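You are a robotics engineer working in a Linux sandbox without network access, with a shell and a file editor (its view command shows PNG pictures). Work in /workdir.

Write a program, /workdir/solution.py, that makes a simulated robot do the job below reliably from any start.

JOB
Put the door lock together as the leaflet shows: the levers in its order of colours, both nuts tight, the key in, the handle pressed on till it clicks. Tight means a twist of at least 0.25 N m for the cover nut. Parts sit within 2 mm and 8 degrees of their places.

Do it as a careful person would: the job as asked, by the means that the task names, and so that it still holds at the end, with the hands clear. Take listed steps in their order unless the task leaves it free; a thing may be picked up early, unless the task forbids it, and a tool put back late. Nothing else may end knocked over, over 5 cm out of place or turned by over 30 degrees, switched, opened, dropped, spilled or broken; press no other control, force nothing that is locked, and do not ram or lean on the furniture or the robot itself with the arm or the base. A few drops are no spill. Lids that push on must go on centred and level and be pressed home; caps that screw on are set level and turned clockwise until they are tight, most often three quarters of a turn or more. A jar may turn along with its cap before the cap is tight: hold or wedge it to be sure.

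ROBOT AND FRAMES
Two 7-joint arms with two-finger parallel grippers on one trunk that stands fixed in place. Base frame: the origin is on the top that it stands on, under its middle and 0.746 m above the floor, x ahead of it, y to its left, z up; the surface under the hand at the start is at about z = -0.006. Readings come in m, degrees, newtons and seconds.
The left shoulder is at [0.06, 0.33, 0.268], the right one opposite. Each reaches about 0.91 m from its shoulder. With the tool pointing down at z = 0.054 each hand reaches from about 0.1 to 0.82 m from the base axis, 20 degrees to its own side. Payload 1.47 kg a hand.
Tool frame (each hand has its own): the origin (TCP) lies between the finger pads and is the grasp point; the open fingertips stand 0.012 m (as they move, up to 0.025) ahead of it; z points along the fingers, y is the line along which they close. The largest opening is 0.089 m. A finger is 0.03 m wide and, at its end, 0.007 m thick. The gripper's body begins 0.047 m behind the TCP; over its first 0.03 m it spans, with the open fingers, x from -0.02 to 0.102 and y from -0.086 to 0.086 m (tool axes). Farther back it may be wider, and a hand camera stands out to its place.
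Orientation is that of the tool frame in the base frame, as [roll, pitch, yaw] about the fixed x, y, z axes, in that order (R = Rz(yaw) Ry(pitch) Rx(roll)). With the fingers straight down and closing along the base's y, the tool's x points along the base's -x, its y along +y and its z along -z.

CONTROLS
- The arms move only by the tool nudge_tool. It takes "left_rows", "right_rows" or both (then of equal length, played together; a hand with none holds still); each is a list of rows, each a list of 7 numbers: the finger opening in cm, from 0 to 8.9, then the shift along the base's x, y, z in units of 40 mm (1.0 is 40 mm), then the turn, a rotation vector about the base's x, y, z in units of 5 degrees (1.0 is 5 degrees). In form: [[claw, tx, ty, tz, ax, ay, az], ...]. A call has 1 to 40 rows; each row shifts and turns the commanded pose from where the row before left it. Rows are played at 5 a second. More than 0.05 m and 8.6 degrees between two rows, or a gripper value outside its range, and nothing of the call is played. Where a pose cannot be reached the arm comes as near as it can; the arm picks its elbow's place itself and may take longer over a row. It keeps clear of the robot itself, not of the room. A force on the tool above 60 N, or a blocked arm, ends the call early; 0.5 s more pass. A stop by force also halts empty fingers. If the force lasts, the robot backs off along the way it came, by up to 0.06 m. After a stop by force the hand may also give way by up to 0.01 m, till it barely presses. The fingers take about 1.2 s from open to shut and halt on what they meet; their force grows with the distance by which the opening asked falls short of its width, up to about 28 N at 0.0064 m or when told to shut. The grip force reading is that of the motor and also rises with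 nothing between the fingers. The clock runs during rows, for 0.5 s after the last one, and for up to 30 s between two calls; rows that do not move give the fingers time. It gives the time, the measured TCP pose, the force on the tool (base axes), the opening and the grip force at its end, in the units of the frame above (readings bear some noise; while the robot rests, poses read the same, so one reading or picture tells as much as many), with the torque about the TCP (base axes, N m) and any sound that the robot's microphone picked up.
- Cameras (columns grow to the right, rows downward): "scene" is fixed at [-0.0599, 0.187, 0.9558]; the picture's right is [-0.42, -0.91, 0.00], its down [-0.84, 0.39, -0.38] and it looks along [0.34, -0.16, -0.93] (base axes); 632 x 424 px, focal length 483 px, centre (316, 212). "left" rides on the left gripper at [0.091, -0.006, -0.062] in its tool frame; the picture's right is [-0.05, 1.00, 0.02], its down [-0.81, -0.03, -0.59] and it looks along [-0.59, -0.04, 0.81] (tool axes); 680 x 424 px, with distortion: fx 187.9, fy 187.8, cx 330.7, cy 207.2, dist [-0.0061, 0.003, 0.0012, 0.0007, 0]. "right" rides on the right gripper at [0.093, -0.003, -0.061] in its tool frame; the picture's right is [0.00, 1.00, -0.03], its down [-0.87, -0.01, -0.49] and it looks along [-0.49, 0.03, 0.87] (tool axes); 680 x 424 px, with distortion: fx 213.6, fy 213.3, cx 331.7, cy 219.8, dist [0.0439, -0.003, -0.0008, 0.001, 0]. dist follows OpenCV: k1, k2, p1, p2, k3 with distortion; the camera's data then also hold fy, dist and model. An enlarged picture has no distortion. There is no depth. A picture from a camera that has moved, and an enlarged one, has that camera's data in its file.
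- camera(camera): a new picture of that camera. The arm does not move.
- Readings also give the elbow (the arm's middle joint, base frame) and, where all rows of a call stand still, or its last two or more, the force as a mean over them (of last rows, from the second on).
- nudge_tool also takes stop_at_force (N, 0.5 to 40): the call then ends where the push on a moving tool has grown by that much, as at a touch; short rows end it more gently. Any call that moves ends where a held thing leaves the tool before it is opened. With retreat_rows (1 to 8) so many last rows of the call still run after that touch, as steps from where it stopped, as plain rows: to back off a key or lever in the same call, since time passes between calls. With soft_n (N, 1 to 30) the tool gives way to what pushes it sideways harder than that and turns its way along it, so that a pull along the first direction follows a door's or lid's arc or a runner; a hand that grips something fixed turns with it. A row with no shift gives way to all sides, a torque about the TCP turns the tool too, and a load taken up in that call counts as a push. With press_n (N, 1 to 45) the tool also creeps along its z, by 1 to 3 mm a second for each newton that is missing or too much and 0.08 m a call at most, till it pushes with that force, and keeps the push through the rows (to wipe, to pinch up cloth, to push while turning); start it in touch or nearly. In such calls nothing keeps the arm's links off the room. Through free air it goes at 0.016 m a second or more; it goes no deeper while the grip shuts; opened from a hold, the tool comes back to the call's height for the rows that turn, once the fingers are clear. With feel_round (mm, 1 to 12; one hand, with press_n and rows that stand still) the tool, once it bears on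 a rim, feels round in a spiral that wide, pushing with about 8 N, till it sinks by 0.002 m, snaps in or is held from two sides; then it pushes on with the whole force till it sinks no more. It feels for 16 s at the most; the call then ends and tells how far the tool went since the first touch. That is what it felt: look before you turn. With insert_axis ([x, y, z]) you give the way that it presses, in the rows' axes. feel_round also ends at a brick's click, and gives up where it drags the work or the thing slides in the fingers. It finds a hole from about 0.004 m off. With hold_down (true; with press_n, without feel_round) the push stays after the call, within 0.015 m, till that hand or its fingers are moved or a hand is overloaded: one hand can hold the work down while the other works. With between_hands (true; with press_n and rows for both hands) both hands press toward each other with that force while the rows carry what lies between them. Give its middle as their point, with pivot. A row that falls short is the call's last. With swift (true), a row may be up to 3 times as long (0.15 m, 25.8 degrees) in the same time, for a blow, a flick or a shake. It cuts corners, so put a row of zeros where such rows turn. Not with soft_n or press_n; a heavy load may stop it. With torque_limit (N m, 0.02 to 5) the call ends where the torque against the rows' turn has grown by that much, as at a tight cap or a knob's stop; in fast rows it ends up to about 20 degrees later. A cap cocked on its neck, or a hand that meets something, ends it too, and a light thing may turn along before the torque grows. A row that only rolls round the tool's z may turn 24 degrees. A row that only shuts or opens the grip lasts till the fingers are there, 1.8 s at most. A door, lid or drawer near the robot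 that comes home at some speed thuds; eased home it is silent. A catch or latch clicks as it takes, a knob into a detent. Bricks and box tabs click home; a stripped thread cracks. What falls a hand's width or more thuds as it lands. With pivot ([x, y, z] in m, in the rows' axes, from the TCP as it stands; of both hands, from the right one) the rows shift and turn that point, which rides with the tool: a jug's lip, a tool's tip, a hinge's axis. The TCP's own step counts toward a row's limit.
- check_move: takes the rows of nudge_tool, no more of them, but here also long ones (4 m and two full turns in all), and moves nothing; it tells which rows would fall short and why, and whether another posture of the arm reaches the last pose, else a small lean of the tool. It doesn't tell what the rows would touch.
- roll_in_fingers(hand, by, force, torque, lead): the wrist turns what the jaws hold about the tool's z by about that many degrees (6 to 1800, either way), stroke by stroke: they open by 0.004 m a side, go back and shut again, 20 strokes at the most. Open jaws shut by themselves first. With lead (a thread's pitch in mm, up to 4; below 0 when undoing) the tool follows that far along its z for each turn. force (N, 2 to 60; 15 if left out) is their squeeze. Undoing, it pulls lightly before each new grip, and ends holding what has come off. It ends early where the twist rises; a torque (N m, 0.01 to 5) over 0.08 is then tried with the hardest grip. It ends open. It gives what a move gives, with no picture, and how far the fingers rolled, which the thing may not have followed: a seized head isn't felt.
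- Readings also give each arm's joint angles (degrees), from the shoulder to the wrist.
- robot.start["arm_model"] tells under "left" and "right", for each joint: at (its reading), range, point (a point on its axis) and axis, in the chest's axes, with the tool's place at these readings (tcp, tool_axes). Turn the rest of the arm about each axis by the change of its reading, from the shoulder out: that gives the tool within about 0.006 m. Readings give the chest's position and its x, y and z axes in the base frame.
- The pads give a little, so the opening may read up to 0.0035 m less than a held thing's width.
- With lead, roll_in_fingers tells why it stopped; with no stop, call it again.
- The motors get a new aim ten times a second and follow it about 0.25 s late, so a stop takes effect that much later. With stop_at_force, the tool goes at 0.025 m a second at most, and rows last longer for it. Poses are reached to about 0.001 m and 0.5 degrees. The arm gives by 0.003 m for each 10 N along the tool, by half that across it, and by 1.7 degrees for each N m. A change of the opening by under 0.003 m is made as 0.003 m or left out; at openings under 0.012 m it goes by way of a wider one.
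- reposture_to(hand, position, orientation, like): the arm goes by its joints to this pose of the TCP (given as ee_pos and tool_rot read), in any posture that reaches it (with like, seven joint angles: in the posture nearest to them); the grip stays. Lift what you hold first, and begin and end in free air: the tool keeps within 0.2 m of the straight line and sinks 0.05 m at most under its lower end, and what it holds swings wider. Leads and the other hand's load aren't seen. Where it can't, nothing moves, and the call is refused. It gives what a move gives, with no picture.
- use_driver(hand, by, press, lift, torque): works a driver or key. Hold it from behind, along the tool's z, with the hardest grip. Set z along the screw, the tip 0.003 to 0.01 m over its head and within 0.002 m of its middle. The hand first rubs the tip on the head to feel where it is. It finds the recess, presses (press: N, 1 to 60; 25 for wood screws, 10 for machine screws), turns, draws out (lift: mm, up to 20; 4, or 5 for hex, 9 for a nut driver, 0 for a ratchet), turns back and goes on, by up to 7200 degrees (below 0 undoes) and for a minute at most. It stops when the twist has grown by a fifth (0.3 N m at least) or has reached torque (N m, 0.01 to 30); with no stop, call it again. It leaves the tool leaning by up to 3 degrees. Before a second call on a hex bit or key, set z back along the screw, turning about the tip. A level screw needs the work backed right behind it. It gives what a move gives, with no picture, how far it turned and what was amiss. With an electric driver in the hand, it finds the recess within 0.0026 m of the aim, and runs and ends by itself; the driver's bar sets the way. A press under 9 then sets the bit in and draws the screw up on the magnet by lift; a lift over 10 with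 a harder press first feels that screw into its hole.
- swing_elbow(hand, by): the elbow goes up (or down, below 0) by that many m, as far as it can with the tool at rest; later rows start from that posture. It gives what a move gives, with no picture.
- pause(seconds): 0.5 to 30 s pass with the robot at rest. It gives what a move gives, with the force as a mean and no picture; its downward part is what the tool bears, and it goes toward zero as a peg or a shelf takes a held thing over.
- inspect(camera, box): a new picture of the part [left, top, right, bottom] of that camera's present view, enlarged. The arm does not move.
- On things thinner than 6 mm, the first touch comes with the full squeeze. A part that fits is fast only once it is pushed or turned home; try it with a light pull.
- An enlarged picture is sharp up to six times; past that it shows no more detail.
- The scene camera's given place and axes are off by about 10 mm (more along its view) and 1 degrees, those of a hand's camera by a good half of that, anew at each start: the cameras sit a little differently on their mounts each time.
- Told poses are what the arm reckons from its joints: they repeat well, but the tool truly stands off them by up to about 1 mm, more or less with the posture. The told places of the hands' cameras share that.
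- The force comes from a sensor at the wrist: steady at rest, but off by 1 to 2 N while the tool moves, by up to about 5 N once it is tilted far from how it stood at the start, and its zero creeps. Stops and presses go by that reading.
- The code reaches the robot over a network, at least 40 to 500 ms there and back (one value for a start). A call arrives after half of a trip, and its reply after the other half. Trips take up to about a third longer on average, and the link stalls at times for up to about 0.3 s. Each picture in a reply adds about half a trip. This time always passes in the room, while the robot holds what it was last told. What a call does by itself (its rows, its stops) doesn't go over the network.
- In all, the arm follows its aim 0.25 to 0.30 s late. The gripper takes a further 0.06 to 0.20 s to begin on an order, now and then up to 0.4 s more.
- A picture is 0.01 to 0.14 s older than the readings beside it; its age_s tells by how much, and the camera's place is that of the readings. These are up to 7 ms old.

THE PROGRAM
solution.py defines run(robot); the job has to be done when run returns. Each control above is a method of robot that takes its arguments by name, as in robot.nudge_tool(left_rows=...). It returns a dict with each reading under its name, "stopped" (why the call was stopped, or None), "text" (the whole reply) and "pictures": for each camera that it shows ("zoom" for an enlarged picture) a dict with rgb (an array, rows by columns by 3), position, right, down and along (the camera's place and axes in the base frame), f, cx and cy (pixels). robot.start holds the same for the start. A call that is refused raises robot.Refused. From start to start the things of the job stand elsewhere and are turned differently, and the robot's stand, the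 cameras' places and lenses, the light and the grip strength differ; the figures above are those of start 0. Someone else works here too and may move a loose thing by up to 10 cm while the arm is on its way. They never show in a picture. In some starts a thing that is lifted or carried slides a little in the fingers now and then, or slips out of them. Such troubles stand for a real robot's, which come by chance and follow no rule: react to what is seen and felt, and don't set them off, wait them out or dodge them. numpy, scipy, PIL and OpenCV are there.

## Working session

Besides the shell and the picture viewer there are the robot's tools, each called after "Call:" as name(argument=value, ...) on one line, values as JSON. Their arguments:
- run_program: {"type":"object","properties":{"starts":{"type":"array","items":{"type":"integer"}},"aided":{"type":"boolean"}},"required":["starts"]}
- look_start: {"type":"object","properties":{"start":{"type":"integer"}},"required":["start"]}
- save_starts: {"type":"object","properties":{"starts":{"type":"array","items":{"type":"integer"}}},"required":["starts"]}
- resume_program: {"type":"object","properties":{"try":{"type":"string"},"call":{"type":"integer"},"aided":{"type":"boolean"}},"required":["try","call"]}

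Start 0 reads:
time_s: 0.0
left_ee_pos: [0.3905, 0.2496, 0.3402]
left_tool_rot: [-180.0, 0.0, -179.9]
left_ft_force: [0.0, 0.0, 0.0]
left_wrist_torque: [0.0, 0.0, 0.0]
left_finger_gap: 0.0887
left_finger_force: 0.0
left_joint angles: [53.0, -31.9, -29.0, 123.6, -14.9, 85.2, -150.9]
left_elbow: [0.01, 0.438, 0.5409]
right_ee_pos: [0.4608, -0.0381, 0.2339]
right_tool_rot: [179.9, 0.0, -180.0]
right_ft_force: [0.0, 0.0, 0.0]
right_wrist_torque: [0.0, 0.0, 0.0]
right_finger_gap: 0.0887
right_finger_force: 0.1
right_joint angles: [30.0, 4.8, 6.2, 110.3, -0.5, 64.9, -143.5]
right_elbow: [0.1231, -0.2871, 0.5559]
chest position: [-0.0, -0.0001, 0.2681]
chest axes: [[1.0, 0.0, 0.0], [0.0, 1.0, 0.0], [0.0, 0.0, 1.0]]
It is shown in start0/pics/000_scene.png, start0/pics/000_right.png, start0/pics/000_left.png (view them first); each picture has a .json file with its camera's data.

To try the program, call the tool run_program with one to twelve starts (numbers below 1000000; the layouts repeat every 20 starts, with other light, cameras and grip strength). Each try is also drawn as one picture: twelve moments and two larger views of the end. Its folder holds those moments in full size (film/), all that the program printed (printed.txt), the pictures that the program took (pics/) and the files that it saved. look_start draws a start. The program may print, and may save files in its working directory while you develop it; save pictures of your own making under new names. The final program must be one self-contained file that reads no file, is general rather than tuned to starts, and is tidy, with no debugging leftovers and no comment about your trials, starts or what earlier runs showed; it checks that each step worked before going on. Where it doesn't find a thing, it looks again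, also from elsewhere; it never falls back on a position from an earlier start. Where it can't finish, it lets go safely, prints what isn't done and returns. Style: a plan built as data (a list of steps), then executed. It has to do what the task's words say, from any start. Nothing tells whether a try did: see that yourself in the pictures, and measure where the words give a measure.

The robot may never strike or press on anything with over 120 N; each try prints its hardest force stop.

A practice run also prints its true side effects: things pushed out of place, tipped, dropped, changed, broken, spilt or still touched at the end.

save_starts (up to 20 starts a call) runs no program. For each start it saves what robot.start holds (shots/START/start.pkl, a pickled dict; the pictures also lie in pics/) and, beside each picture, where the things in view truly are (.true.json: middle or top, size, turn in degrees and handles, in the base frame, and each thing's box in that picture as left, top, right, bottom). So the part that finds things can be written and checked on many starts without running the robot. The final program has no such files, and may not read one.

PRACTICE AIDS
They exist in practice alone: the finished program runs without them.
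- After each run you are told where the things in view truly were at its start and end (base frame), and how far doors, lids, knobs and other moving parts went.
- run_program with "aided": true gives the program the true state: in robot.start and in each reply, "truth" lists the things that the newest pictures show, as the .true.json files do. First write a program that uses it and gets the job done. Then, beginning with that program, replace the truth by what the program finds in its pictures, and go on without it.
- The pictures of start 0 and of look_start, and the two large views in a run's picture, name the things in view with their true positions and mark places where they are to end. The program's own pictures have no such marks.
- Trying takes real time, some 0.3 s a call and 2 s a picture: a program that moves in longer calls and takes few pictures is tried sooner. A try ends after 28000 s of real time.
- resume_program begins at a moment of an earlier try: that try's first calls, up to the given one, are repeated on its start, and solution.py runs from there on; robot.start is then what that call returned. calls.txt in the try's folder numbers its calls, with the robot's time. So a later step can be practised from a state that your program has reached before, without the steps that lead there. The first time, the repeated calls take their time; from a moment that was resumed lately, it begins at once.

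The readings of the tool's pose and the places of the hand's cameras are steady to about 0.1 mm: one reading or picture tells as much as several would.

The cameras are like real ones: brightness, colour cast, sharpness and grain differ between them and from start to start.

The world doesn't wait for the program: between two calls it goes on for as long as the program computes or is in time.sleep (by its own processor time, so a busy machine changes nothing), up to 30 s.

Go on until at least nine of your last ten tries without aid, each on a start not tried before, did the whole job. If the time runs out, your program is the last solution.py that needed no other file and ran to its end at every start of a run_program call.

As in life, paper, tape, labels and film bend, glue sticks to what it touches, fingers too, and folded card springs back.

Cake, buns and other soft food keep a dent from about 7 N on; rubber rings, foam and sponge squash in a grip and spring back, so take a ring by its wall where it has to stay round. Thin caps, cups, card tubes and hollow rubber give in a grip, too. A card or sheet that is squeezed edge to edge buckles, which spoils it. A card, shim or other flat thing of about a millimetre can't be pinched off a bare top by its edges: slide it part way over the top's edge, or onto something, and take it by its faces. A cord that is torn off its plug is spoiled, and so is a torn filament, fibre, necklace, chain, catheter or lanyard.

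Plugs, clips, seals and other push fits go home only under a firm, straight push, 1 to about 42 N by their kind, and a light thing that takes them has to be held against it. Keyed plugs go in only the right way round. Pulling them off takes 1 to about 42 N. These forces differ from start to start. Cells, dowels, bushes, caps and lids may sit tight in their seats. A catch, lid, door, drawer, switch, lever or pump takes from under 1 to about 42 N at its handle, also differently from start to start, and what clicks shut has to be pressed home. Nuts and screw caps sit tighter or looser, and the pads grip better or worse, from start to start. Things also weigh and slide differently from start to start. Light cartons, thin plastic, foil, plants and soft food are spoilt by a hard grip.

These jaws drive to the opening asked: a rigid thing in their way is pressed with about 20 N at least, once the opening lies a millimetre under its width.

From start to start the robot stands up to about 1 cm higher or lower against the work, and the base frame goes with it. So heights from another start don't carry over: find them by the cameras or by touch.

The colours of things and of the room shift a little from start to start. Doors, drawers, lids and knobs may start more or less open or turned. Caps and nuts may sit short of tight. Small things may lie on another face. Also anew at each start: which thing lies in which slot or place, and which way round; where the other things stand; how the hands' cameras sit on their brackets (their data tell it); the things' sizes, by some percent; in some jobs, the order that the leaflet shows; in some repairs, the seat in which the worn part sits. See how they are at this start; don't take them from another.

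```bash
cd /workdir && ls -laR . | head -50 && cat start0/pics/*.json
```

```text
.:
total 16
drwxr-xr-x  4 agent agent 4096 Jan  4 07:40 .
drwxr-xr-x 22 root  root  4096 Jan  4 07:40 ..
drwxr-xr-x  2 agent agent 4096 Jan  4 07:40 pics
drwxr-xr-x  3 agent agent 4096 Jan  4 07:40 start0

./pics:
total 8
drwxr-xr-x 2 agent agent 4096 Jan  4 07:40 .
drwxr-xr-x 4 agent agent 4096 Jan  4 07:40 ..

./start0:
total 12
drwxr-xr-x 3 agent agent 4096 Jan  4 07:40 .
drwxr-xr-x 4 agent agent 4096 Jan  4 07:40 ..
drwxr-xr-x 2 agent agent 4096 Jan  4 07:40 pics

./start0/pics:
total 1236
drwxr-xr-x 2 agent agent   4096 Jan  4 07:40 .
drwxr-xr-x 3 agent agent   4096 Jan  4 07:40 ..
-rw-r--r-- 1 agent agent    272 Jan  1  1970 000_left.json
-rw-r--r-- 1 agent agent 397370 Jan  1  1970 000_left.png
-rw-r--r-- 1 agent agent    277 Jan  1  1970 000_right.json
-rw-r--r-- 1 agent agent 378229 Jan  1  1970 000_right.png
-rw-r--r-- 1 agent agent    199 Jan  1  1970 000_scene.json
-rw-r--r-- 1 agent agent 459004 Jan  1  1970 000_scene.png
{"position": [0.3, 0.2439, 0.4014], "right": [0.0459, 0.9988, -0.02], "down": [0.8091, -0.0254, 0.5872], "along": [0.5859, -0.0431, -0.8093], "f": 187.9, "cx": 330.7, "cy": 207.2, "fy": 187.8, "dist": [-0.0061, 0.003, 0.0012, 0.0007, 0], "model": "radial", "age_s": 0.043}{"position": [0.3679, -0.0423, 0.2951], "right": [-0.0051, 0.9994, 0.0344], "down": [0.8691, -0.0126, 0.4945], "along": [0.4947, 0.0323, -0.8685], "f": 213.6, "cx": 331.7, "cy": 219.8, "fy": 213.3, "dist": [0.0439, -0.003, -0.0008, 0.001, 0], "model": "radial", "age_s": 0.022}{"position": [-0.0599, 0.187, 0.9558], "right": [-0.4184, -0.9082, 0.0], "down": [-0.8414, 0.3876, -0.3766], "along": [0.3421, -0.1576, -0.9264], "f": 482.8, "cx": 316.0, "cy": 212.0, "age_s": 0.056}
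```

View /workdir/start0/pics/000_scene.png

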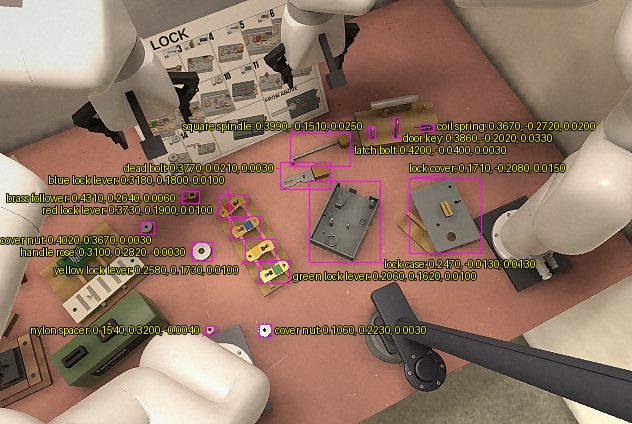

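View /workdir/start0/pics/000_right.png

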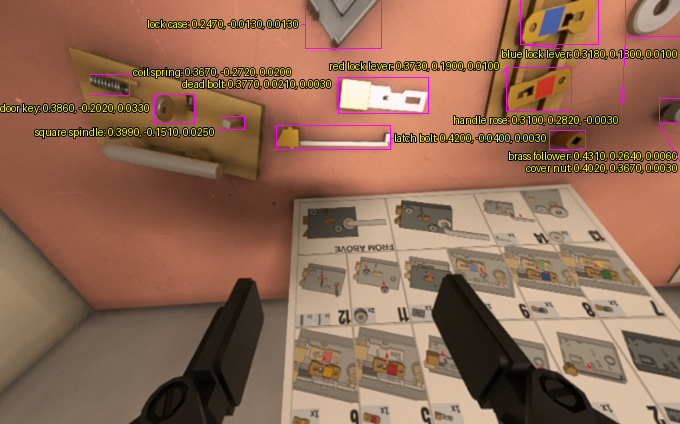

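View /workdir/start0/pics/000_left.png

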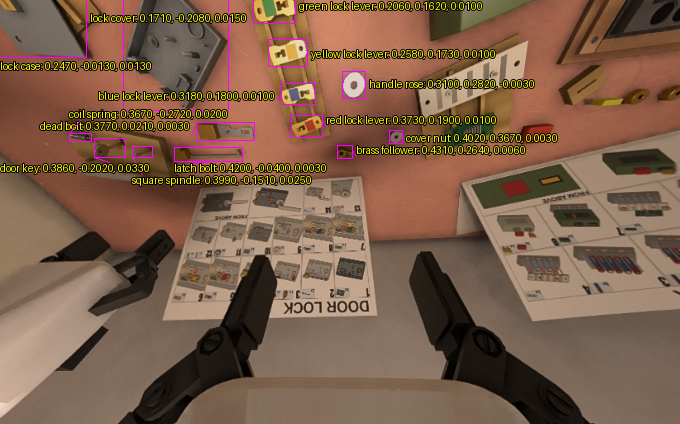

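Call:
save_starts(starts=[0,1,2,3,4,5,6,7,8,9,10,11,12,13,14,15,16,17,18,19])

```text
shots/0: start.pkl, pics/000_scene.true.json, pics/000_right.true.json, pics/000_left.true.json
shots/1: start.pkl, pics/000_scene.true.json, pics/000_right.true.json, pics/000_left.true.json
shots/2: start.pkl, pics/000_scene.true.json, pics/000_right.true.json, pics/000_left.true.json
shots/3: start.pkl, pics/000_scene.true.json, pics/000_right.true.json, pics/000_left.true.json
shots/4: start.pkl, pics/000_scene.true.json, pics/000_right.true.json, pics/000_left.true.json
shots/5: start.pkl, pics/000_scene.true.json, pics/000_right.true.json, pics/000_left.true.json
shots/6: start.pkl, pics/000_scene.true.json, pics/000_right.true.json, pics/000_left.true.json
shots/7: start.pkl, pics/000_scene.true.json, pics/000_right.true.json, pics/000_left.true.json
shots/8: start.pkl, pics/000_scene.true.json, pics/000_right.true.json, pics/000_left.true.json
shots/9: start.pkl, pics/000_scene.true.json, pics/000_right.true.json, pics/000_left.true.json
shots/10: start.pkl, pics/000_scene.true.json, pics/000_right.true.json, pics/000_left.true.json
shots/11: start.pkl, pics/000_scene.true.json, pics/000_right.true.json, pics/000_left.true.json
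shots/12: start.pkl, pics/000_scene.true.json, pics/000_right.true.json, pics/000_left.true.json
shots/13: start.pkl, pics/000_scene.true.json, pics/000_right.true.json, pics/000_left.true.json
shots/14: start.pkl, pics/000_scene.true.json, pics/000_right.true.json, pics/000_left.true.json
shots/15: start.pkl, pics/000_scene.true.json, pics/000_right.true.json, pics/000_left.true.json
shots/16: start.pkl, pics/000_scene.true.json, pics/000_right.true.json, pics/000_left.true.json
shots/17: start.pkl, pics/000_scene.true.json, pics/000_right.true.json, pics/000_left.true.json
shots/18: start.pkl, pics/000_scene.true.json, pics/000_right.true.json, pics/000_left.true.json
shots/19: start.pkl, pics/000_scene.true.json, pics/000_right.true.json, pics/000_left.true.json
```

```bash
cd /workdir && nproc && free -g && python3 -c "import numpy, scipy, cv2, PIL, sys; print(sys.version, numpy.__version__, scipy.__version__, cv2.__version__, PIL.__version__)"; pip list 2>/dev/null
```

```text
2
               total        used        free      shared  buff/cache   available
Mem:               3           0           3           0           0           3
Swap:              0           0           0
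3.13.15 (main, Aug  5 2026, 12:25:43) [GCC 15.3.0] 2.3.5 1.16.1 4.12.0 12.3.0
```

```bash
cd /workdir && ls -R shots/0 && cat shots/0/pics/000_scene.true.json && echo && python3 -c "
import pickle
d=pickle.load(open('shots/0/start.pkl','rb'))
for k,v in d.items():
    if k=='pictures':
        for c,p in v.items(): print(c,{a:(b if a!='rgb' else b.shape) for a,b in p.items()})
    else: print(k,v)
"
```

```text
shots/0:
pics
start.pkl

shots/0/pics:
000_left.json
000_left.png
000_left.true.json
000_right.json
000_right.png
000_right.true.json
000_scene.json
000_scene.png
000_scene.true.json
{"time_s": 0.0, "things": [{"name": "lock case", "centre": [0.247, -0.013, 0.013], "size": [0.143, 0.099, 0.039], "yaw": -49.0, "tilt": 0, "foot_top_z": [-0.006, 0.033], "box": [309, 181, 380, 262]}, {"name": "red lock lever", "centre": [0.373, 0.19, 0.01], "size": [0.06, 0.023, 0.003], "yaw": -72.0, "tilt": 0, "foot_top_z": [0.009, 0.011], "box": [219, 194, 246, 218]}, {"name": "yellow lock lever", "centre": [0.258, 0.173, 0.01], "size": [0.06, 0.023, 0.003], "yaw": -81.0, "tilt": 0, "foot_top_z": [0.009, 0.011], "box": [245, 239, 275, 262]}, {"name": "green lock lever", "centre": [0.206, 0.162, 0.01], "size": [0.06, 0.023, 0.003], "yaw": 96.0, "tilt": 0, "foot_top_z": [0.009, 0.011], "box": [259, 260, 289, 283]}, {"name": "blue lock lever", "centre": [0.318, 0.18, 0.01], "size": [0.06, 0.023, 0.003], "yaw": 99.0, "tilt": 0, "foot_top_z": [0.009, 0.011], "box": [231, 216, 260, 239]}, {"name": "latch bolt", "centre": [0.42, -0.04, 0.003], "size": [0.146, 0.027, 0.019], "yaw": -91.0, "tilt": 0, "foot_top_z": [-0.006, 0.013], "box": [290, 133, 350, 166]}, {"name": "dead bolt", "centre": [0.377, 0.021, 0.003], "size": [0.105, 0.029, 0.02], "yaw": -95.0, "tilt": 0, "foot_top_z": [-0.006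, 0.013], "box": [280, 162, 330, 189]}, {"name": "brass follower", "centre": [0.431, 0.264, 0.006], "size": [0.018, 0.034, 0.024], "yaw": -16.0, "tilt": 0, "foot_top_z": [-0.006, 0.018], "box": [182, 191, 199, 203]}, {"name": "nylon spacer", "centre": [0.154, 0.32, -0.004], "size": [0.015, 0.015, 0.006], "yaw": -78.0, "tilt": 0, "foot_top_z": [-0.006, -0.001], "box": [206, 326, 214, 334]}, {"name": "handle rose", "centre": [0.31, 0.282, -0.003], "size": [0.04, 0.04, 0.008], "yaw": -111.0, "tilt": 0, "foot_top_z": [-0.006, 0.001], "box": [192, 242, 212, 261]}, {"name": "lock cover", "centre": [0.171, -0.208, 0.015], "size": [0.143, 0.099, 0.012], "yaw": -6.0, "tilt": 0, "foot_top_z": [0.009, 0.022], "box": [409, 178, 481, 253]}, {"name": "square spindle", "centre": [0.399, -0.151, 0.025], "size": [0.008, 0.008, 0.055], "yaw": 152.0, "tilt": 0, "foot_top_z": [-0.003, 0.053], "box": [369, 126, 375, 139]}, {"name": "door key", "centre": [0.386, -0.202, 0.033], "size": [0.006, 0.024, 0.072], "yaw": -114.0, "tilt": 0, "foot_top_z": [-0.003, 0.069], "box": [393, 117, 399, 138]}, {"name": "coil spring", "centre": [0.367, -0.272, 0.02], "size": [0.027, 0.011, 0.011], "yaw": 76.0, "tilt": 0, "foot_top_z": [0.015, 0.026], "box": [420, 124, 433, 131]}, {"name": "cover nut", "centre": [0.402, 0.367, 0.003], "size": [0.023, 0.023, 0.019], "yaw": 113.0, "tilt": 0, "foot_top_z": [-0.006, 0.013], "box": [141, 222, 154, 234]}, {"name": "cover nut", "centre": [0.106, 0.223, 0.003], "size": [0.023, 0.023, 0.019], "yaw": 124.0, "tilt": 0, "foot_top_z": [-0.006, 0.013], "box": [259, 324, 271, 337]}]}
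stopped None
text time_s: 0.0
left_ee_pos: [0.3905, 0.2496, 0.3402]
left_tool_rot: [-180.0, 0.0, -179.9]
left_ft_force: [0.0, 0.0, 0.0]
left_wrist_torque: [0.0, 0.0, 0.0]
left_finger_gap: 0.0887
left_finger_force: 0.0
left_joint angles: [53.0, -31.9, -29.0, 123.6, -14.9, 85.2, -150.9]
left_elbow: [0.01, 0.438, 0.5409]
right_ee_pos: [0.4608, -0.0381, 0.2339]
right_tool_rot: [179.9, 0.0, -180.0]
right_ft_force: [0.0, 0.0, 0.0]
right_wrist_torque: [0.0, 0.0, 0.0]
right_finger_gap: 0.0887
right_finger_force: 0.1
right_joint angles: [30.0, 4.8, 6.2, 110.3, -0.5, 64.9, -143.5]
right_elbow: [0.1231, -0.2871, 0.5559]
chest position: [-0.0, -0.0001, 0.2681]
chest axes: [[1.0, 0.0, 0.0], [0.0, 1.0, 0.0], [0.0, 0.0, 1.0]]
time_s 0.0
left_ee_pos [0.3905, 0.2496, 0.3402]
left_tool_rot [-180.0, 0.0, -179.9]
left_ft_force [0.0, 0.0, 0.0]
left_wrist_torque [0.0, 0.0, 0.0]
left_finger_gap 0.0887
left_finger_force 0.0
left_joint angles [53.0, -31.9, -29.0, 123.6, -14.9, 85.2, -150.9]
left_elbow [0.01, 0.438, 0.5409]
right_ee_pos [0.4608, -0.0381, 0.2339]
right_tool_rot [179.9, 0.0, -180.0]
right_ft_force [0.0, 0.0, 0.0]
right_wrist_torque [0.0, 0.0, 0.0]
right_finger_gap 0.0887
right_finger_force 0.1
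right_joint angles [30.0, 4.8, 6.2, 110.3, -0.5, 64.9, -143.5]
right_elbow [0.1231, -0.2871, 0.5559]
chest position [-0.0, -0.0001, 0.2681]
chest axes [[1.0, 0.0, 0.0], [0.0, 1.0, 0.0], [0.0, 0.0, 1.0]]
scene {'position': array([-0.0599,  0.187 ,  0.9558]), 'right': array([-0.4184, -0.9082,  0.    ]), 'down': array([-0.8414,  0.3876, -0.3766]), 'along': array([ 0.3421, -0.1576, -0.9264]), 'f': 482.8, 'cx': 316.0, 'cy': 212.0, 'age_s': 0.056, 'rgb': (424, 632, 3)}
right {'position': array([ 0.3679, -0.0423,  0.2951]), 'right': array([-0.0051,  0.9994,  0.0344]), 'down': array([ 0.8691, -0.0126,  0.4945]), 'along': array([ 0.4947,  0.0323, -0.8685]), 'f': 213.6, 'cx': 331.7, 'cy': 219.8, 'fy': 213.3, 'dist': array([ 0.0439, -0.003 , -0.0008,  0.001 ,  0.    ]), 'model': 'radial', 'age_s': 0.022, 'rgb': (424, 680, 3)}
left {'position': array([0.3   , 0.2439, 0.4014]), 'right': array([ 0.0459,  0.9988, -0.02  ]), 'down': array([ 0.8091, -0.0254,  0.5872]), 'along': array([ 0.5859, -0.0431, -0.8093]), 'f': 187.9, 'cx': 330.7, 'cy': 207.2, 'fy': 187.8, 'dist': array([-0.0061,  0.003 ,  0.0012,  0.0007,  0.    ]), 'model': 'radial', 'age_s': 0.043, 'rgb': (424, 680, 3)}
arm_model {'left': {'at': [52.96, -31.91, -29.0, 123.55, -14.93, 85.22, -150.86], 'range': [[-175.0, 175.0], [-116.0, 118.0], [-175.0, 175.0], [-3.0, 181.0], [-175.0, 175.0], [-95.0, 178.0], [-175.0, 175.0]], 'point': [[0.06, 0.33, 0.0], [0.06, 0.33, 0.0], [-0.0333, 0.4536, 0.2487], [0.0105, 0.4379, 0.273], [0.324, 0.2865, 0.3189], [0.324, 0.2865, 0.3189], [0.3905, 0.2497, 0.2219]], 'axis': [[0.0, 0.0, -1.0], [0.7983, 0.6023, 0.0], [0.3184, -0.422, -0.8488], [0.4504, 0.8553, -0.2563], [-0.8711, 0.4838, 0.0838], [0.4856, 0.8742, 0.0005], [0.0002, -0.0007, 1.0]], 'slides': [False, False, False, False, False, False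, False], 'tcp': [0.3904, 0.2498, 0.0721], 'tool_axes': [[-1.0, -0.0015, 0.0002], [-0.0015, 1.0, 0.0007], [-0.0002, 0.0007, -1.0]]}, 'right': {'at': [30.03, 4.8, 6.24, 110.3, -0.52, 64.9, -143.54], 'range': [[-175.0, 175.0], [-116.0, 118.0], [-175.0, 175.0], [-3.0, 181.0], [-175.0, 175.0], [-95.0, 178.0], [-175.0, 175.0]], 'point': [[0.06, -0.33, 0.0], [0.06, -0.33, 0.0], [0.0812, -0.3177, 0.292], [0.1234, -0.2867, 0.2876], [0.3997, -0.0833, 0.2127], [0.3997, -0.0833, 0.2127], [0.4608, -0.0381, 0.1157]], 'axis': [[0.0, 0.0, 1.0], [-0.5005, 0.8658, 0.0], [0.0725, 0.0419, 0.9965], [-0.5913, 0.8064, 0.0091], [0.7281, 0.5387, -0.4238], [-0.5945, 0.8041, 0.0008], [-0.0001, 0.001, -1.0]], 'slides': [False, False, False, False, False, False, False], 'tcp': [0.4608, -0.0379, -0.0341], 'tool_axes': [[-1.0, -0.0003, 0.0001], [-0.0003, 1.0, 0.001], [-0.0001, 0.001, -1.0]]}}
```

```bash
cd /workdir && mkdir -p dev && python3 -c "
import pickle,numpy as np
from PIL import Image
for g in range(0,20,6):
    ims=[pickle.load(open(f'shots/{i%20}/start.pkl','rb'))['pictures']['scene']['rgb'] for i in range(g,g+6)]
    im=np.vstack([np.hstack(ims[0:3]),np.hstack(ims[3:6])])
    Image.fromarray(im).save(f'dev/m{g}.png')
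"
```

```text
(no output)
```

View /workdir/dev/m0.png

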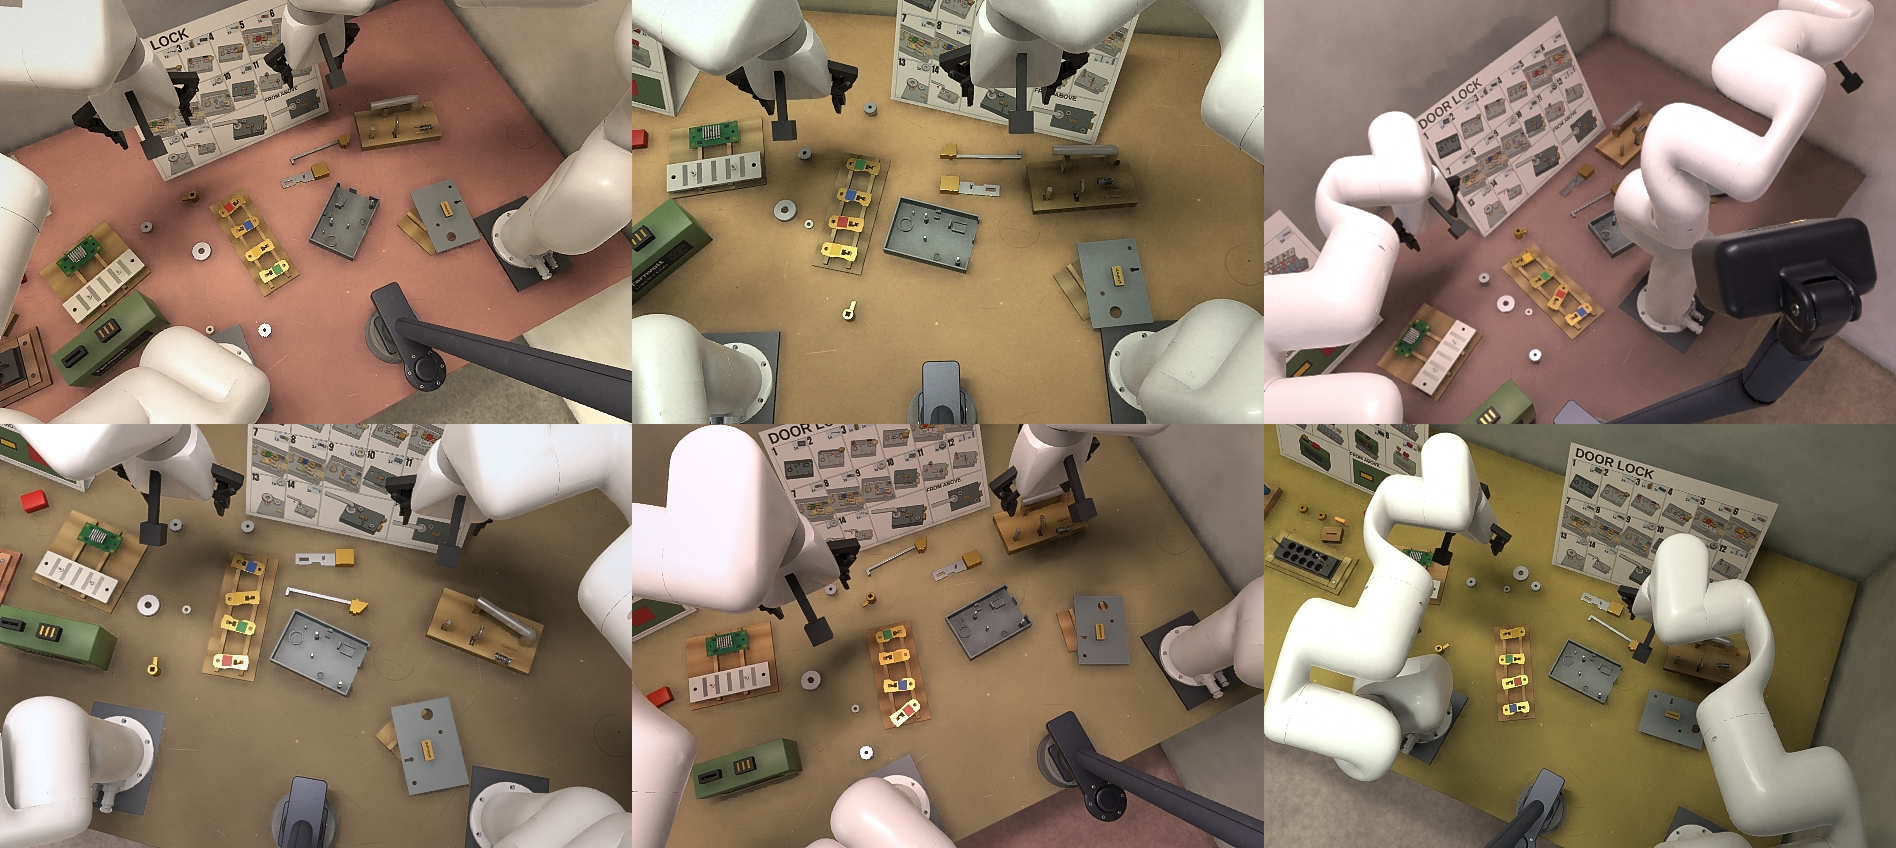

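View /workdir/dev/m6.png

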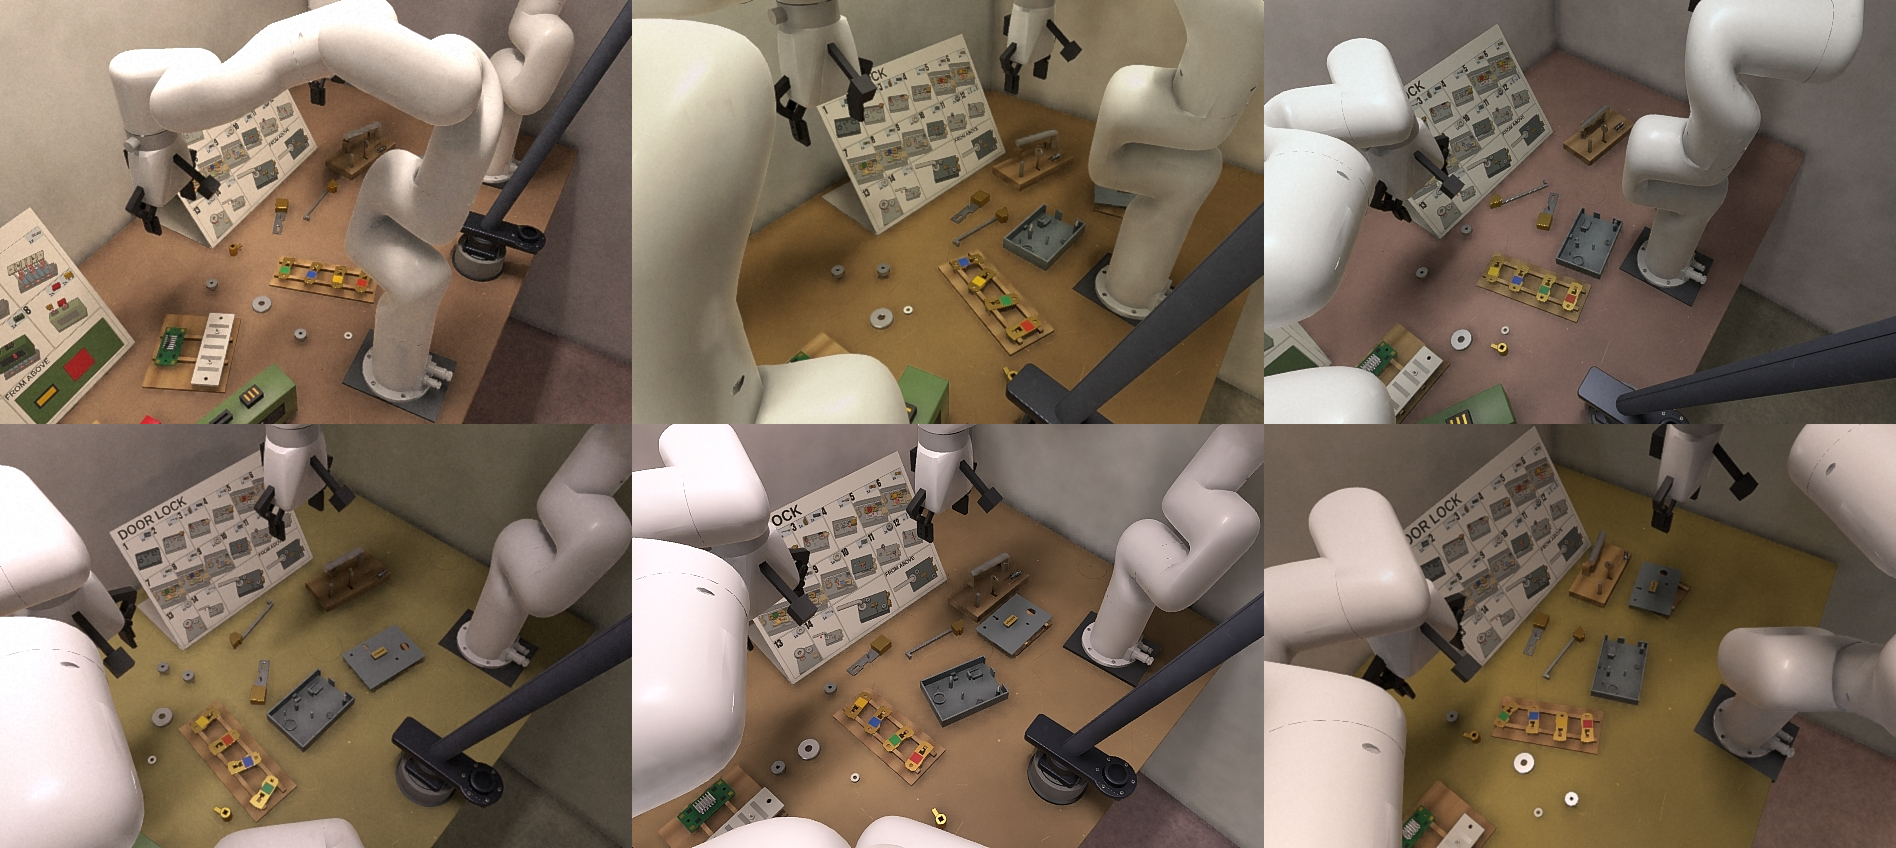

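```bash
cd /workdir && cat > dev/tr.py <<'E'
import json,pickle
def truth(i):
    out=[]
    for c in ('scene','left','right'):
        for t in json.load(open(f'/workdir/shots/{i}/pics/000_{c}.true.json'))['things']:
            if not any(o['name']==t['name'] and o['centre']==t['centre'] for o in out): out.append(t)
    return out
E
cd dev && python3 -c "
from tr import *
import collections
D=collections.defaultdict(list)
for i in range(20):
    for t in truth(i): D[t['name']].append((i,t))
for n,l in D.items():
    if 'lever' in n and not 'red' in n and 'handle' not in n: continue
    print(n,len(l), set(tuple(t['size']) for i,t in l), set(t['tilt'] for i,t in l))
    print('   ',' '.join('%d:(%d,%d,%d|%d)'%(i,*[1000*x for x in t['centre']],t['yaw']) for i,t in l))
for i in range(20):
    d=pickle.load(open(f'../shots/{i}/start.pkl','rb'))
    print(i,d['left_ee_pos'],d['right_ee_pos'],d['pictures']['scene']['position'],d['pictures']['scene']['f'],d['pictures']['left']['f'],d['pictures']['right']['f'])
"
```

```text
lock case 20 {(0.142, 0.098, 0.039), (0.146, 0.101, 0.04), (0.15, 0.104, 0.041), (0.148, 0.103, 0.041), (0.143, 0.099, 0.039), (0.145, 0.101, 0.04), (0.14, 0.097, 0.038), (0.148, 0.103, 0.04), (0.149, 0.103, 0.041), (0.145, 0.1, 0.04), (0.144, 0.1, 0.039)} {0}
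    0:(247,-13,13|-49) 1:(300,10,12|-106) 2:(248,-436,20|-108) 3:(287,21,19|-106) 4:(308,5,15|-86) 5:(315,50,11|-90) 6:(242,-24,15|-77) 7:(252,-338,19|-88) 8:(226,-285,17|-81) 9:(243,34,20|-94) 10:(240,-35,13|-115) 11:(330,-294,19|-68) 12:(261,69,19|-91) 13:(341,101,12|-80) 14:(275,-82,10|-64) 15:(268,-41,12|-99) 16:(250,-334,11|-87) 17:(277,12,16|-96) 18:(166,61,18|-94) 19:(277,55,18|-86)
red lock lever 20 {(0.062, 0.024, 0.003), (0.06, 0.024, 0.003), (0.058, 0.023, 0.003), (0.06, 0.023, 0.003), (0.061, 0.024, 0.003), (0.059, 0.023, 0.003)} {0}
    0:(373,190,10|-72) 1:(323,159,8|-100) 2:(251,-197,17|102) 3:(245,170,16|-85) 4:(215,238,11|103) 5:(219,184,7|129) 6:(195,169,12|-84) 7:(145,-125,17|74) 8:(190,-149,13|-80) 9:(320,191,16|80) 10:(218,132,8|-87) 11:(312,-144,16|126) 12:(174,260,14|-70) 13:(362,259,9|97) 14:(317,125,8|-76) 15:(245,143,9|-93) 16:(258,-160,8|-87) 17:(192,245,12|-92) 18:(332,246,15|83) 19:(166,198,15|97)
latch bolt 20 {(0.147, 0.027, 0.019), (0.145, 0.026, 0.019), (0.152, 0.028, 0.02), (0.151, 0.028, 0.02), (0.145, 0.027, 0.019), (0.153, 0.028, 0.02), (0.143, 0.026, 0.019), (0.149, 0.027, 0.019), (0.148, 0.027, 0.019), (0.146, 0.027, 0.019)} {0}
    0:(420,-40,3|-91) 1:(458,-82,2|88) 2:(345,-453,9|-107) 3:(384,25,9|-94) 4:(526,110,4|-87) 5:(428,31,1|-97) 6:(387,-30,5|-93) 7:(360,-276,9|-97) 8:(451,-316,6|59) 9:(485,-45,10|98) 10:(365,-104,3|-107) 11:(448,-260,9|-88) 12:(378,108,8|-96) 13:(453,59,2|-89) 14:(393,-78,0|-96) 15:(444,-48,2|87) 16:(329,-300,0|-88) 17:(404,2,6|-116) 18:(360,39,8|-91) 19:(369,23,8|-78)
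dead bolt 20 {(0.102, 0.028, 0.019), (0.109, 0.03, 0.02), (0.104, 0.028, 0.019), (0.105, 0.029, 0.02), (0.108, 0.03, 0.02), (0.11, 0.03, 0.02), (0.107, 0.029, 0.02), (0.106, 0.029, 0.02)} {0}
    0:(377,21,3|-95) 1:(389,-59,2|83) 2:(425,-469,10|-92) 3:(464,42,9|-81) 4:(451,6,5|-92) 5:(484,92,2|-88) 6:(450,63,5|-68) 7:(424,-307,9|-86) 8:(359,-313,6|109) 9:(365,48,10|127) 10:(452,20,3|-92) 11:(531,-262,9|-72) 12:(455,136,9|-105) 13:(498,23,2|-89) 14:(463,-30,1|-91) 15:(365,-66,2|93) 16:(417,-237,1|-109) 17:(434,175,6|-80) 18:(413,49,9|-83) 19:(450,76,8|-85)
brass follower 20 {(0.018, 0.034, 0.025), (0.019, 0.035, 0.025), (0.019, 0.035, 0.026), (0.018, 0.033, 0.024), (0.018, 0.034, 0.024)} {0}
    0:(431,264,6|-16) 1:(170,148,4|-108) 2:(428,-271,12|164) 3:(216,300,12|-81) 4:(462,209,7|15) 5:(215,376,4|-118) 6:(485,198,8|168) 7:(109,-43,12|-113) 8:(255,15,9|-81) 9:(230,282,12|-78) 10:(121,197,5|-110) 11:(484,-2,12|-71) 12:(177,397,11|-91) 13:(572,304,4|-171) 14:(378,33,3|27) 15:(126,266,4|-79) 16:(103,-50,3|-59) 17:(275,336,8|-96) 18:(101,227,11|-82) 19:(473,209,11|-14)
nylon spacer 20 {(0.016, 0.016, 0.006), (0.015, 0.015, 0.005), (0.015, 0.015, 0.006)} {0}
    0:(154,320,-4|-78) 1:(327,227,-5|-83) 2:(282,-133,2|-109) 3:(328,271,2|-84) 4:(268,323,-3|-93) 5:(415,316,-5|-122) 6:(171,298,-2|-106) 7:(316,-27,2|-61) 8:(268,-21,-1|-123) 9:(401,298,3|-69) 10:(285,232,-4|-68) 11:(294,33,2|-82) 12:(316,394,1|-72) 13:(424,330,-5|-72) 14:(364,222,-6|-113) 15:(268,310,-5|-117) 16:(166,-100,-6|-82) 17:(336,339,-1|-116) 18:(341,345,1|-84) 19:(418,186,1|-98)
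handle rose 20 {(0.039, 0.039, 0.007), (0.042, 0.042, 0.008), (0.04, 0.04, 0.008), (0.041, 0.041, 0.008)} {0}
    0:(310,282,-3|-111) 1:(355,271,-4|-92) 2:(334,-116,4|-85) 3:(324,340,3|-129) 4:(360,380,-2|-85) 5:(467,305,-4|-94) 6:(358,303,-1|-46) 7:(336,16,3|-94) 8:(330,39,0|-83) 9:(455,230,4|-89) 10:(392,245,-3|-135) 11:(371,-21,3|-114) 12:(471,387,2|-117) 13:(498,259,-4|-70) 14:(294,262,-5|-53) 15:(354,290,-4|-34) 16:(279,5,-5|-113) 17:(491,266,0|-58) 18:(269,375,2|-75) 19:(349,314,2|-112)
lock cover 20 {(0.143, 0.099, 0.012), (0.149, 0.103, 0.013), (0.145, 0.101, 0.013), (0.15, 0.104, 0.013), (0.144, 0.1, 0.012), (0.145, 0.1, 0.013), (0.142, 0.098, 0.012), (0.148, 0.103, 0.013), (0.14, 0.097, 0.012), (0.146, 0.101, 0.013)} {0}
    0:(171,-208,15|-6) 1:(206,-293,14|4) 2:(176,-666,23|49) 3:(160,-185,21|-160) 4:(189,-193,16|153) 5:(305,-178,15|99) 6:(193,-219,18|97) 7:(195,-572,22|30) 8:(99,-497,19|117) 9:(207,-155,22|74) 10:(255,-243,16|85) 11:(378,-527,22|106) 12:(177,-133,20|-12) 13:(278,-164,14|-83) 14:(234,-360,14|-111) 15:(282,-224,14|71) 16:(77,-468,12|-93) 17:(319,-169,18|-84) 18:(220,-112,22|98) 19:(215,-167,20|96)
square spindle 20 {(0.007, 0.007, 0.054), (0.008, 0.008, 0.056), (0.008, 0.008, 0.058), (0.008, 0.008, 0.055), (0.008, 0.008, 0.057)} {0}
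    0:(399,-151,25|152) 1:(359,-192,24|170) 2:(380,-597,32|85) 3:(366,-187,31|-26) 4:(447,-136,27|-99) 5:(428,-126,23|-156) 6:(370,-167,27|-3) 7:(405,-460,31|68) 8:(365,-518,29|156) 9:(392,-209,32|-29) 10:(348,-231,25|71) 11:(476,-433,31|-174) 12:(387,-50,31|-76) 13:(390,-139,24|-175) 14:(363,-226,22|-150) 15:(405,-161,24|160) 16:(355,-458,23|-97) 17:(414,-136,27|5) 18:(334,-106,30|102) 19:(353,-195,30|6)
door key 20 {(0.006, 0.024, 0.071), (0.006, 0.025, 0.075), (0.006, 0.024, 0.073), (0.006, 0.023, 0.07), (0.006, 0.025, 0.074), (0.006, 0.024, 0.072), (0.006, 0.024, 0.074)} {0}
    0:(386,-202,33|-114) 1:(362,-245,32|-92) 2:(377,-650,40|-93) 3:(354,-239,40|-103) 4:(440,-189,36|-97) 5:(438,-177,32|-78) 6:(356,-217,35|-106) 7:(397,-513,40|-98) 8:(355,-572,38|-106) 9:(378,-260,40|-119) 10:(343,-285,34|-96) 11:(485,-484,39|-80) 12:(404,-103,40|-86) 13:(407,-191,33|-72) 14:(378,-277,31|-74) 15:(399,-213,32|-97) 16:(361,-511,31|-84) 17:(413,-187,35|-91) 18:(343,-158,39|-80) 19:(370,-246,39|-84)
coil spring 20 {(0.028, 0.011, 0.011), (0.026, 0.011, 0.011), (0.028, 0.012, 0.012), (0.027, 0.011, 0.011)} {0}
    0:(367,-272,20|76) 1:(386,-298,19|92) 2:(390,-698,27|-93) 3:(326,-291,26|73) 4:(418,-235,22|74) 5:(466,-227,18|113) 6:(326,-261,22|69) 7:(388,-575,26|82) 8:(342,-635,24|79) 9:(341,-334,27|-94) 10:(333,-366,20|76) 11:(485,-564,26|120) 12:(424,-163,26|108) 13:(427,-252,19|114) 14:(396,-336,17|102) 15:(412,-277,19|79) 16:(368,-573,18|96) 17:(413,-242,22|87) 18:(354,-220,25|99) 19:(390,-305,25|109)
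cover nut 40 {(0.024, 0.024, 0.02), (0.023, 0.023, 0.019), (0.022, 0.022, 0.019)} {0}
    0:(402,367,3|113) 0:(106,223,3|124) 1:(460,239,2|116) 1:(553,122,2|79) 2:(409,-128,9|138) 2:(203,-67,9|115) 3:(480,323,9|88) 3:(499,191,9|98) 4:(179,336,4|96) 4:(518,269,4|84) 5:(388,399,1|136) 5:(449,253,1|110) 6:(472,309,5|105) 6:(250,341,5|90) 7:(470,6,9|117) 7:(413,-54,9|84) 8:(492,-27,6|109) 8:(483,-163,6|115) 9:(537,158,10|71) 9:(481,138,10|97) 10:(401,306,3|80) 10:(452,130,3|99) 11:(541,-9,9|118) 11:(258,-17,9|62) 12:(382,444,8|150) 12:(450,224,8|118) 13:(210,358,2|60) 13:(482,208,2|57) 14:(535,147,0|119) 14:(113,157,0|109) 15:(386,372,2|122) 15:(448,292,2|92) 16:(358,13,0|101) 16:(416,-100,0|106) 17:(450,401,6|97) 17:(461,334,6|113) 18:(402,247,8|64) 18:(410,316,8|80) 19:(447,352,8|68) 19:(224,330,8|111)
0 [0.3905, 0.2496, 0.3402] [0.4608, -0.0381, 0.2339] [-0.0599  0.187   0.9558] 482.8 187.9 213.6
1 [0.4247, 0.1856, 0.2431] [0.3799, -0.0937, 0.327] [-0.0099 -0.0023  0.9626] 582.5 211.2 176.1
2 [0.4556, -0.0814, 0.2376] [0.0682, -0.7303, 0.3238] [-0.1406  0.1815  1.1443] 582.5 189.6 217.7
3 [0.4053, 0.2228, 0.2938] [0.4464, -0.1211, 0.2674] [ 0.0759 -0.0059  0.9909] 574.3 183.2 243.3
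4 [0.3682, 0.2801, 0.3371] [0.3814, -0.0886, 0.3053] [0.0562 0.2301 0.9609] 470.8 178.8 223.8
5 [0.397, 0.3331, 0.2826] [0.3864, -0.064, 0.311] [ 0.0175 -0.098   1.3099] 582.5 252.8 229.3
6 [0.479, 0.3653, 0.2577] [0.3865, -0.0647, 0.2898] [-0.0833  0.91    0.9101] 582.5 222.4 259.2
7 [0.462, -0.0283, 0.3078] [0.4281, -0.4769, 0.2422] [-0.1078  0.3116  0.6539] 476.8 205.3 196.8
8 [0.4548, -0.0856, 0.2454] [0.1868, -0.71, 0.2715] [-0.0104  0.1708  0.8385] 426.4 202.6 233.2
9 [0.4, 0.2845, 0.3176] [0.3798, -0.0971, 0.3263] [-0.057   0.3697  0.8597] 497.7 226.8 180.0
10 [0.4134, 0.2074, 0.3198] [0.3693, -0.1296, 0.3094] [-0.0484  0.4093  0.8312] 496.4 290.2 212.1
11 [0.4908, -0.001, 0.2847] [0.34, -0.4281, 0.3469] [0.1181 0.1475 0.8489] 448.8 187.8 210.1
12 [0.3695, 0.3323, 0.307] [0.4626, -0.0083, 0.2459] [0.0186 0.1039 0.9602] 545.6 207.6 289.5
13 [0.4263, 0.3217, 0.2939] [0.3899, -0.0437, 0.2765] [-0.0593  0.4052  0.8495] 462.8 190.7 211.8
14 [0.4707, 0.2535, 0.2354] [0.4436, -0.2144, 0.2855] [-0.095  -0.0201  0.773 ] 272.7 194.9 208.6
15 [0.4574, 0.2759, 0.2392] [0.3847, -0.0734, 0.3264] [0.0523 0.03   0.9945] 582.5 190.8 194.6
16 [0.4929, -0.0314, 0.2582] [0.297, -0.4557, 0.2634] [0.0664 0.2244 0.7603] 504.1 248.2 267.7
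17 [0.3746, 0.2711, 0.3343] [0.4627, -0.0089, 0.2364] [0.0338 0.0579 0.9796] 571.6 245.3 255.8
18 [0.3772, 0.4771, 0.3174] [0.4619, -0.0287, 0.3181] [ 0.0588 -0.1104  0.9923] 527.9 191.2 196.7
19 [0.447, 0.3454, 0.2732] [0.4628, -0.0124, 0.2698] [0.0289 0.169  1.012 ] 453.3 184.1 183.0
```

```bash
cd /workdir && cat > solution.py <<'E'
import numpy as np, json, time, os
from PIL import Image
def run(robot):
    print(os.getcwd())
    print(json.dumps(robot.start.get('truth'))[:6000])
    t=time.time()
    r=robot.inspect(camera='left',box=[160,170,380,325])
    print(time.time()-t, r['text'], {k:(v if k!='rgb' else v.shape) for k,v in r['pictures']['zoom'].items()}, r.keys())
    r=robot.nudge_tool(right_rows=[[8.9,-0.3,-1,0.2,0,0,0]]*9, left_rows=[[8.9,-0.3,1,0,0,0,0]]*9)
    print(time.time()-t, r['text'], r.keys(), r['pictures'].keys())
    r=robot.camera(camera='scene')
    print(time.time()-t, r['text'], r.keys(), r['pictures'].keys())
    for b in ([110,0,230,90],[210,0,330,90],[130,80,250,180],[220,60,340,160]):
        r=robot.inspect(camera='scene',box=b)
    r=robot.inspect(camera='scene',box=[295,175,395,268])
    r=robot.inspect(camera='scene',box=[345,85,450,160])
    r=robot.inspect(camera='scene',box=[275,125,365,195])
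    r=robot.inspect(camera='scene',box=[175,180,305,300])
    r=robot.inspect(camera='scene',box=[390,170,495,260])
    print(time.time()-t)
E
```

```text
(no output)
```

Call:
run_program(starts=[0], aided=true)

```text
start 0: the program ran to its end; ended at 5 s after 12 calls; force stops 0; side effects: none; picture: runs/002_start0/film.png
truly, at the start (base frame, m): lock case middle [0.247, -0.013, 0.013], turned -49.0 degrees; red lock lever middle [0.373, 0.19, 0.01], turned -72.0 degrees; yellow lock lever middle [0.258, 0.173, 0.01], turned -81.0 degrees; green lock lever middle [0.206, 0.162, 0.01], turned 96.0 degrees; blue lock lever middle [0.318, 0.18, 0.01], turned 99.0 degrees; latch bolt middle [0.42, -0.04, 0.003], turned -91.0 degrees; dead bolt middle [0.377, 0.021, 0.003], turned -95.0 degrees; brass follower middle [0.431, 0.264, 0.006], turned -16.0 degrees; nylon spacer middle [0.154, 0.32, -0.004], turned -78.0 degrees; handle rose middle [0.31, 0.282, -0.003], turned -111.0 degrees; lock cover middle [0.171, -0.208, 0.015], turned -6.0 degrees; square spindle middle [0.399, -0.151, 0.025], turned 152.0 degrees; door key middle [0.386, -0.202, 0.033], turned -114.0 degrees; coil spring middle [0.367, -0.272, 0.02], turned 76.0 degrees; cover nut middle [0.402, 0.367, 0.003], turned 113.0 degrees; cover nut middle [0.106, 0.223, 0.003], turned 124.0 degrees
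truly, at the end (base frame, m): lock case middle [0.247, -0.013, 0.013], turned -49.0 degrees; red lock lever middle [0.373, 0.19, 0.01], turned -72.0 degrees; yellow lock lever middle [0.258, 0.173, 0.01], turned -81.0 degrees; green lock lever middle [0.206, 0.162, 0.01], turned 96.0 degrees; blue lock lever middle [0.318, 0.18, 0.01], turned 99.0 degrees; latch bolt middle [0.42, -0.04, 0.003], turned -91.0 degrees; dead bolt middle [0.377, 0.021, 0.003], turned -95.0 degrees; brass follower middle [0.431, 0.264, 0.006], turned -16.0 degrees; nylon spacer middle [0.154, 0.32, -0.004], turned -78.0 degrees; handle rose middle [0.31, 0.282, -0.003], turned -111.0 degrees; lock cover middle [0.171, -0.208, 0.015], turned -6.0 degrees; square spindle middle [0.399, -0.151, 0.025], turned 152.0 degrees; door key middle [0.386, -0.202, 0.033], turned -114.0 degrees; coil spring middle [0.367, -0.272, 0.02], turned 76.0 degrees; cover nut middle [0.402, 0.367, 0.003], turned 113.0 degrees; cover nut middle [0.106, 0.223, 0.003], turned 124.0 degrees
.0, "tilt": 0, "foot_top_z": [-0.006, 0.013]}, {"name": "cover nut", "centre": [0.106, 0.223, 0.003], "size": [0.023, 0.023, 0.019], "yaw": 124.0, "tilt": 0, "foot_top_z": [-0.006, 0.013]}]
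0.4861938953399658 2.72 times; it has an f, cx and cy of its own {'position': array([0.2999, 0.2439, 0.4014]), 'right': array([ 0.0456,  0.9988, -0.02  ]), 'down': array([ 0.8093, -0.0252,  0.5869]), 'along': array([ 0.5856, -0.0429, -0.8095]), 'f': 511.7, 'cx': 506.5, 'cy': 102.2, 'age_s': 0.036, 'rgb': (423, 680, 3)} dict_keys(['stopped', 'text', '2.72 times; it has an f, cx and cy of its own', 'truth', 'pictures'])
2.385251522064209 time_s: 3.5
left_ee_pos: [0.285, 0.6003, 0.3392]
left_tool_rot: [-179.5, 0.1, -179.9]
left_ft_force: [-0.3, 0.3, -0.1]
left_wrist_torque: [-0.05, -0.04, -0.01]
left_finger_gap: 0.0887
left_finger_force: 0.1
left_joint angles: [56.6, -78.0, -45.1, 115.3, -54.6, 122.2, -172.3]
left_elbow: [-0.0619, 0.583, 0.3649]
right_ee_pos: [0.3552, -0.3877, 0.3017]
right_tool_rot: [180.0, 0.0, -180.0]
right_ft_force: [-0.3, -0.4, -0.5]
right_wrist_torque: [0.06, -0.05, 0.0]
right_finger_gap: 0.0887
right_finger_force: 0.1
right_joint angles: [21.0, -39.2, -23.4, 135.7, -14.7, 81.4, -175.4]
right_elbow: [-0.071, -0.402, 0.5261]
left joints allow a turn about the tool's z of: [20.0, -360.0]
right joints allow a turn about the tool's z of: [360.0, -70.0]
the right forearm leant on something, up to 79 N
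chest position: [-0.0, -0.0001, 0.2681]
chest axes: [[1.0, 0.0, 0.0], [0.0, 1.0, 0.0], [0.0, 0.0, 1.0]]
hardest press of base, trunk or arm so far: 70 N
stops so far: 1
stopped in row 9 (right hand): the arm was blocked (forearm on something outside); the commanded pose is now the measured one dict_keys(['stopped', 'text', 'time_s', 'left_ee_pos', 'left_tool_rot', 'left_ft_force', 'left_wrist_torque', 'left_finger_gap', 'left_finger_force', 'left_joint angles', 'left_elbow', 'right_ee_pos', 'right_tool_rot', 'right_ft_force', 'right_wrist_torque', 'right_finger_gap', 'right_finger_force', 'right_joint angles', 'right_elbow', "left joints allow a turn about the tool's z of", "right joints allow a turn about the tool's z of", 'the right forearm leant on something, up to 79 N', 'chest position', 'chest axes', 'hardest press of base, trunk or arm so far', 'stops so far', 'stopped in row 9 (right hand)', 'truth', 'pictures']) dict_keys([])
2.8218929767608643 taken dict_keys(['stopped', 'text', 'taken', 'truth', 'pictures']) dict_keys(['scene'])
5.863651990890503
```

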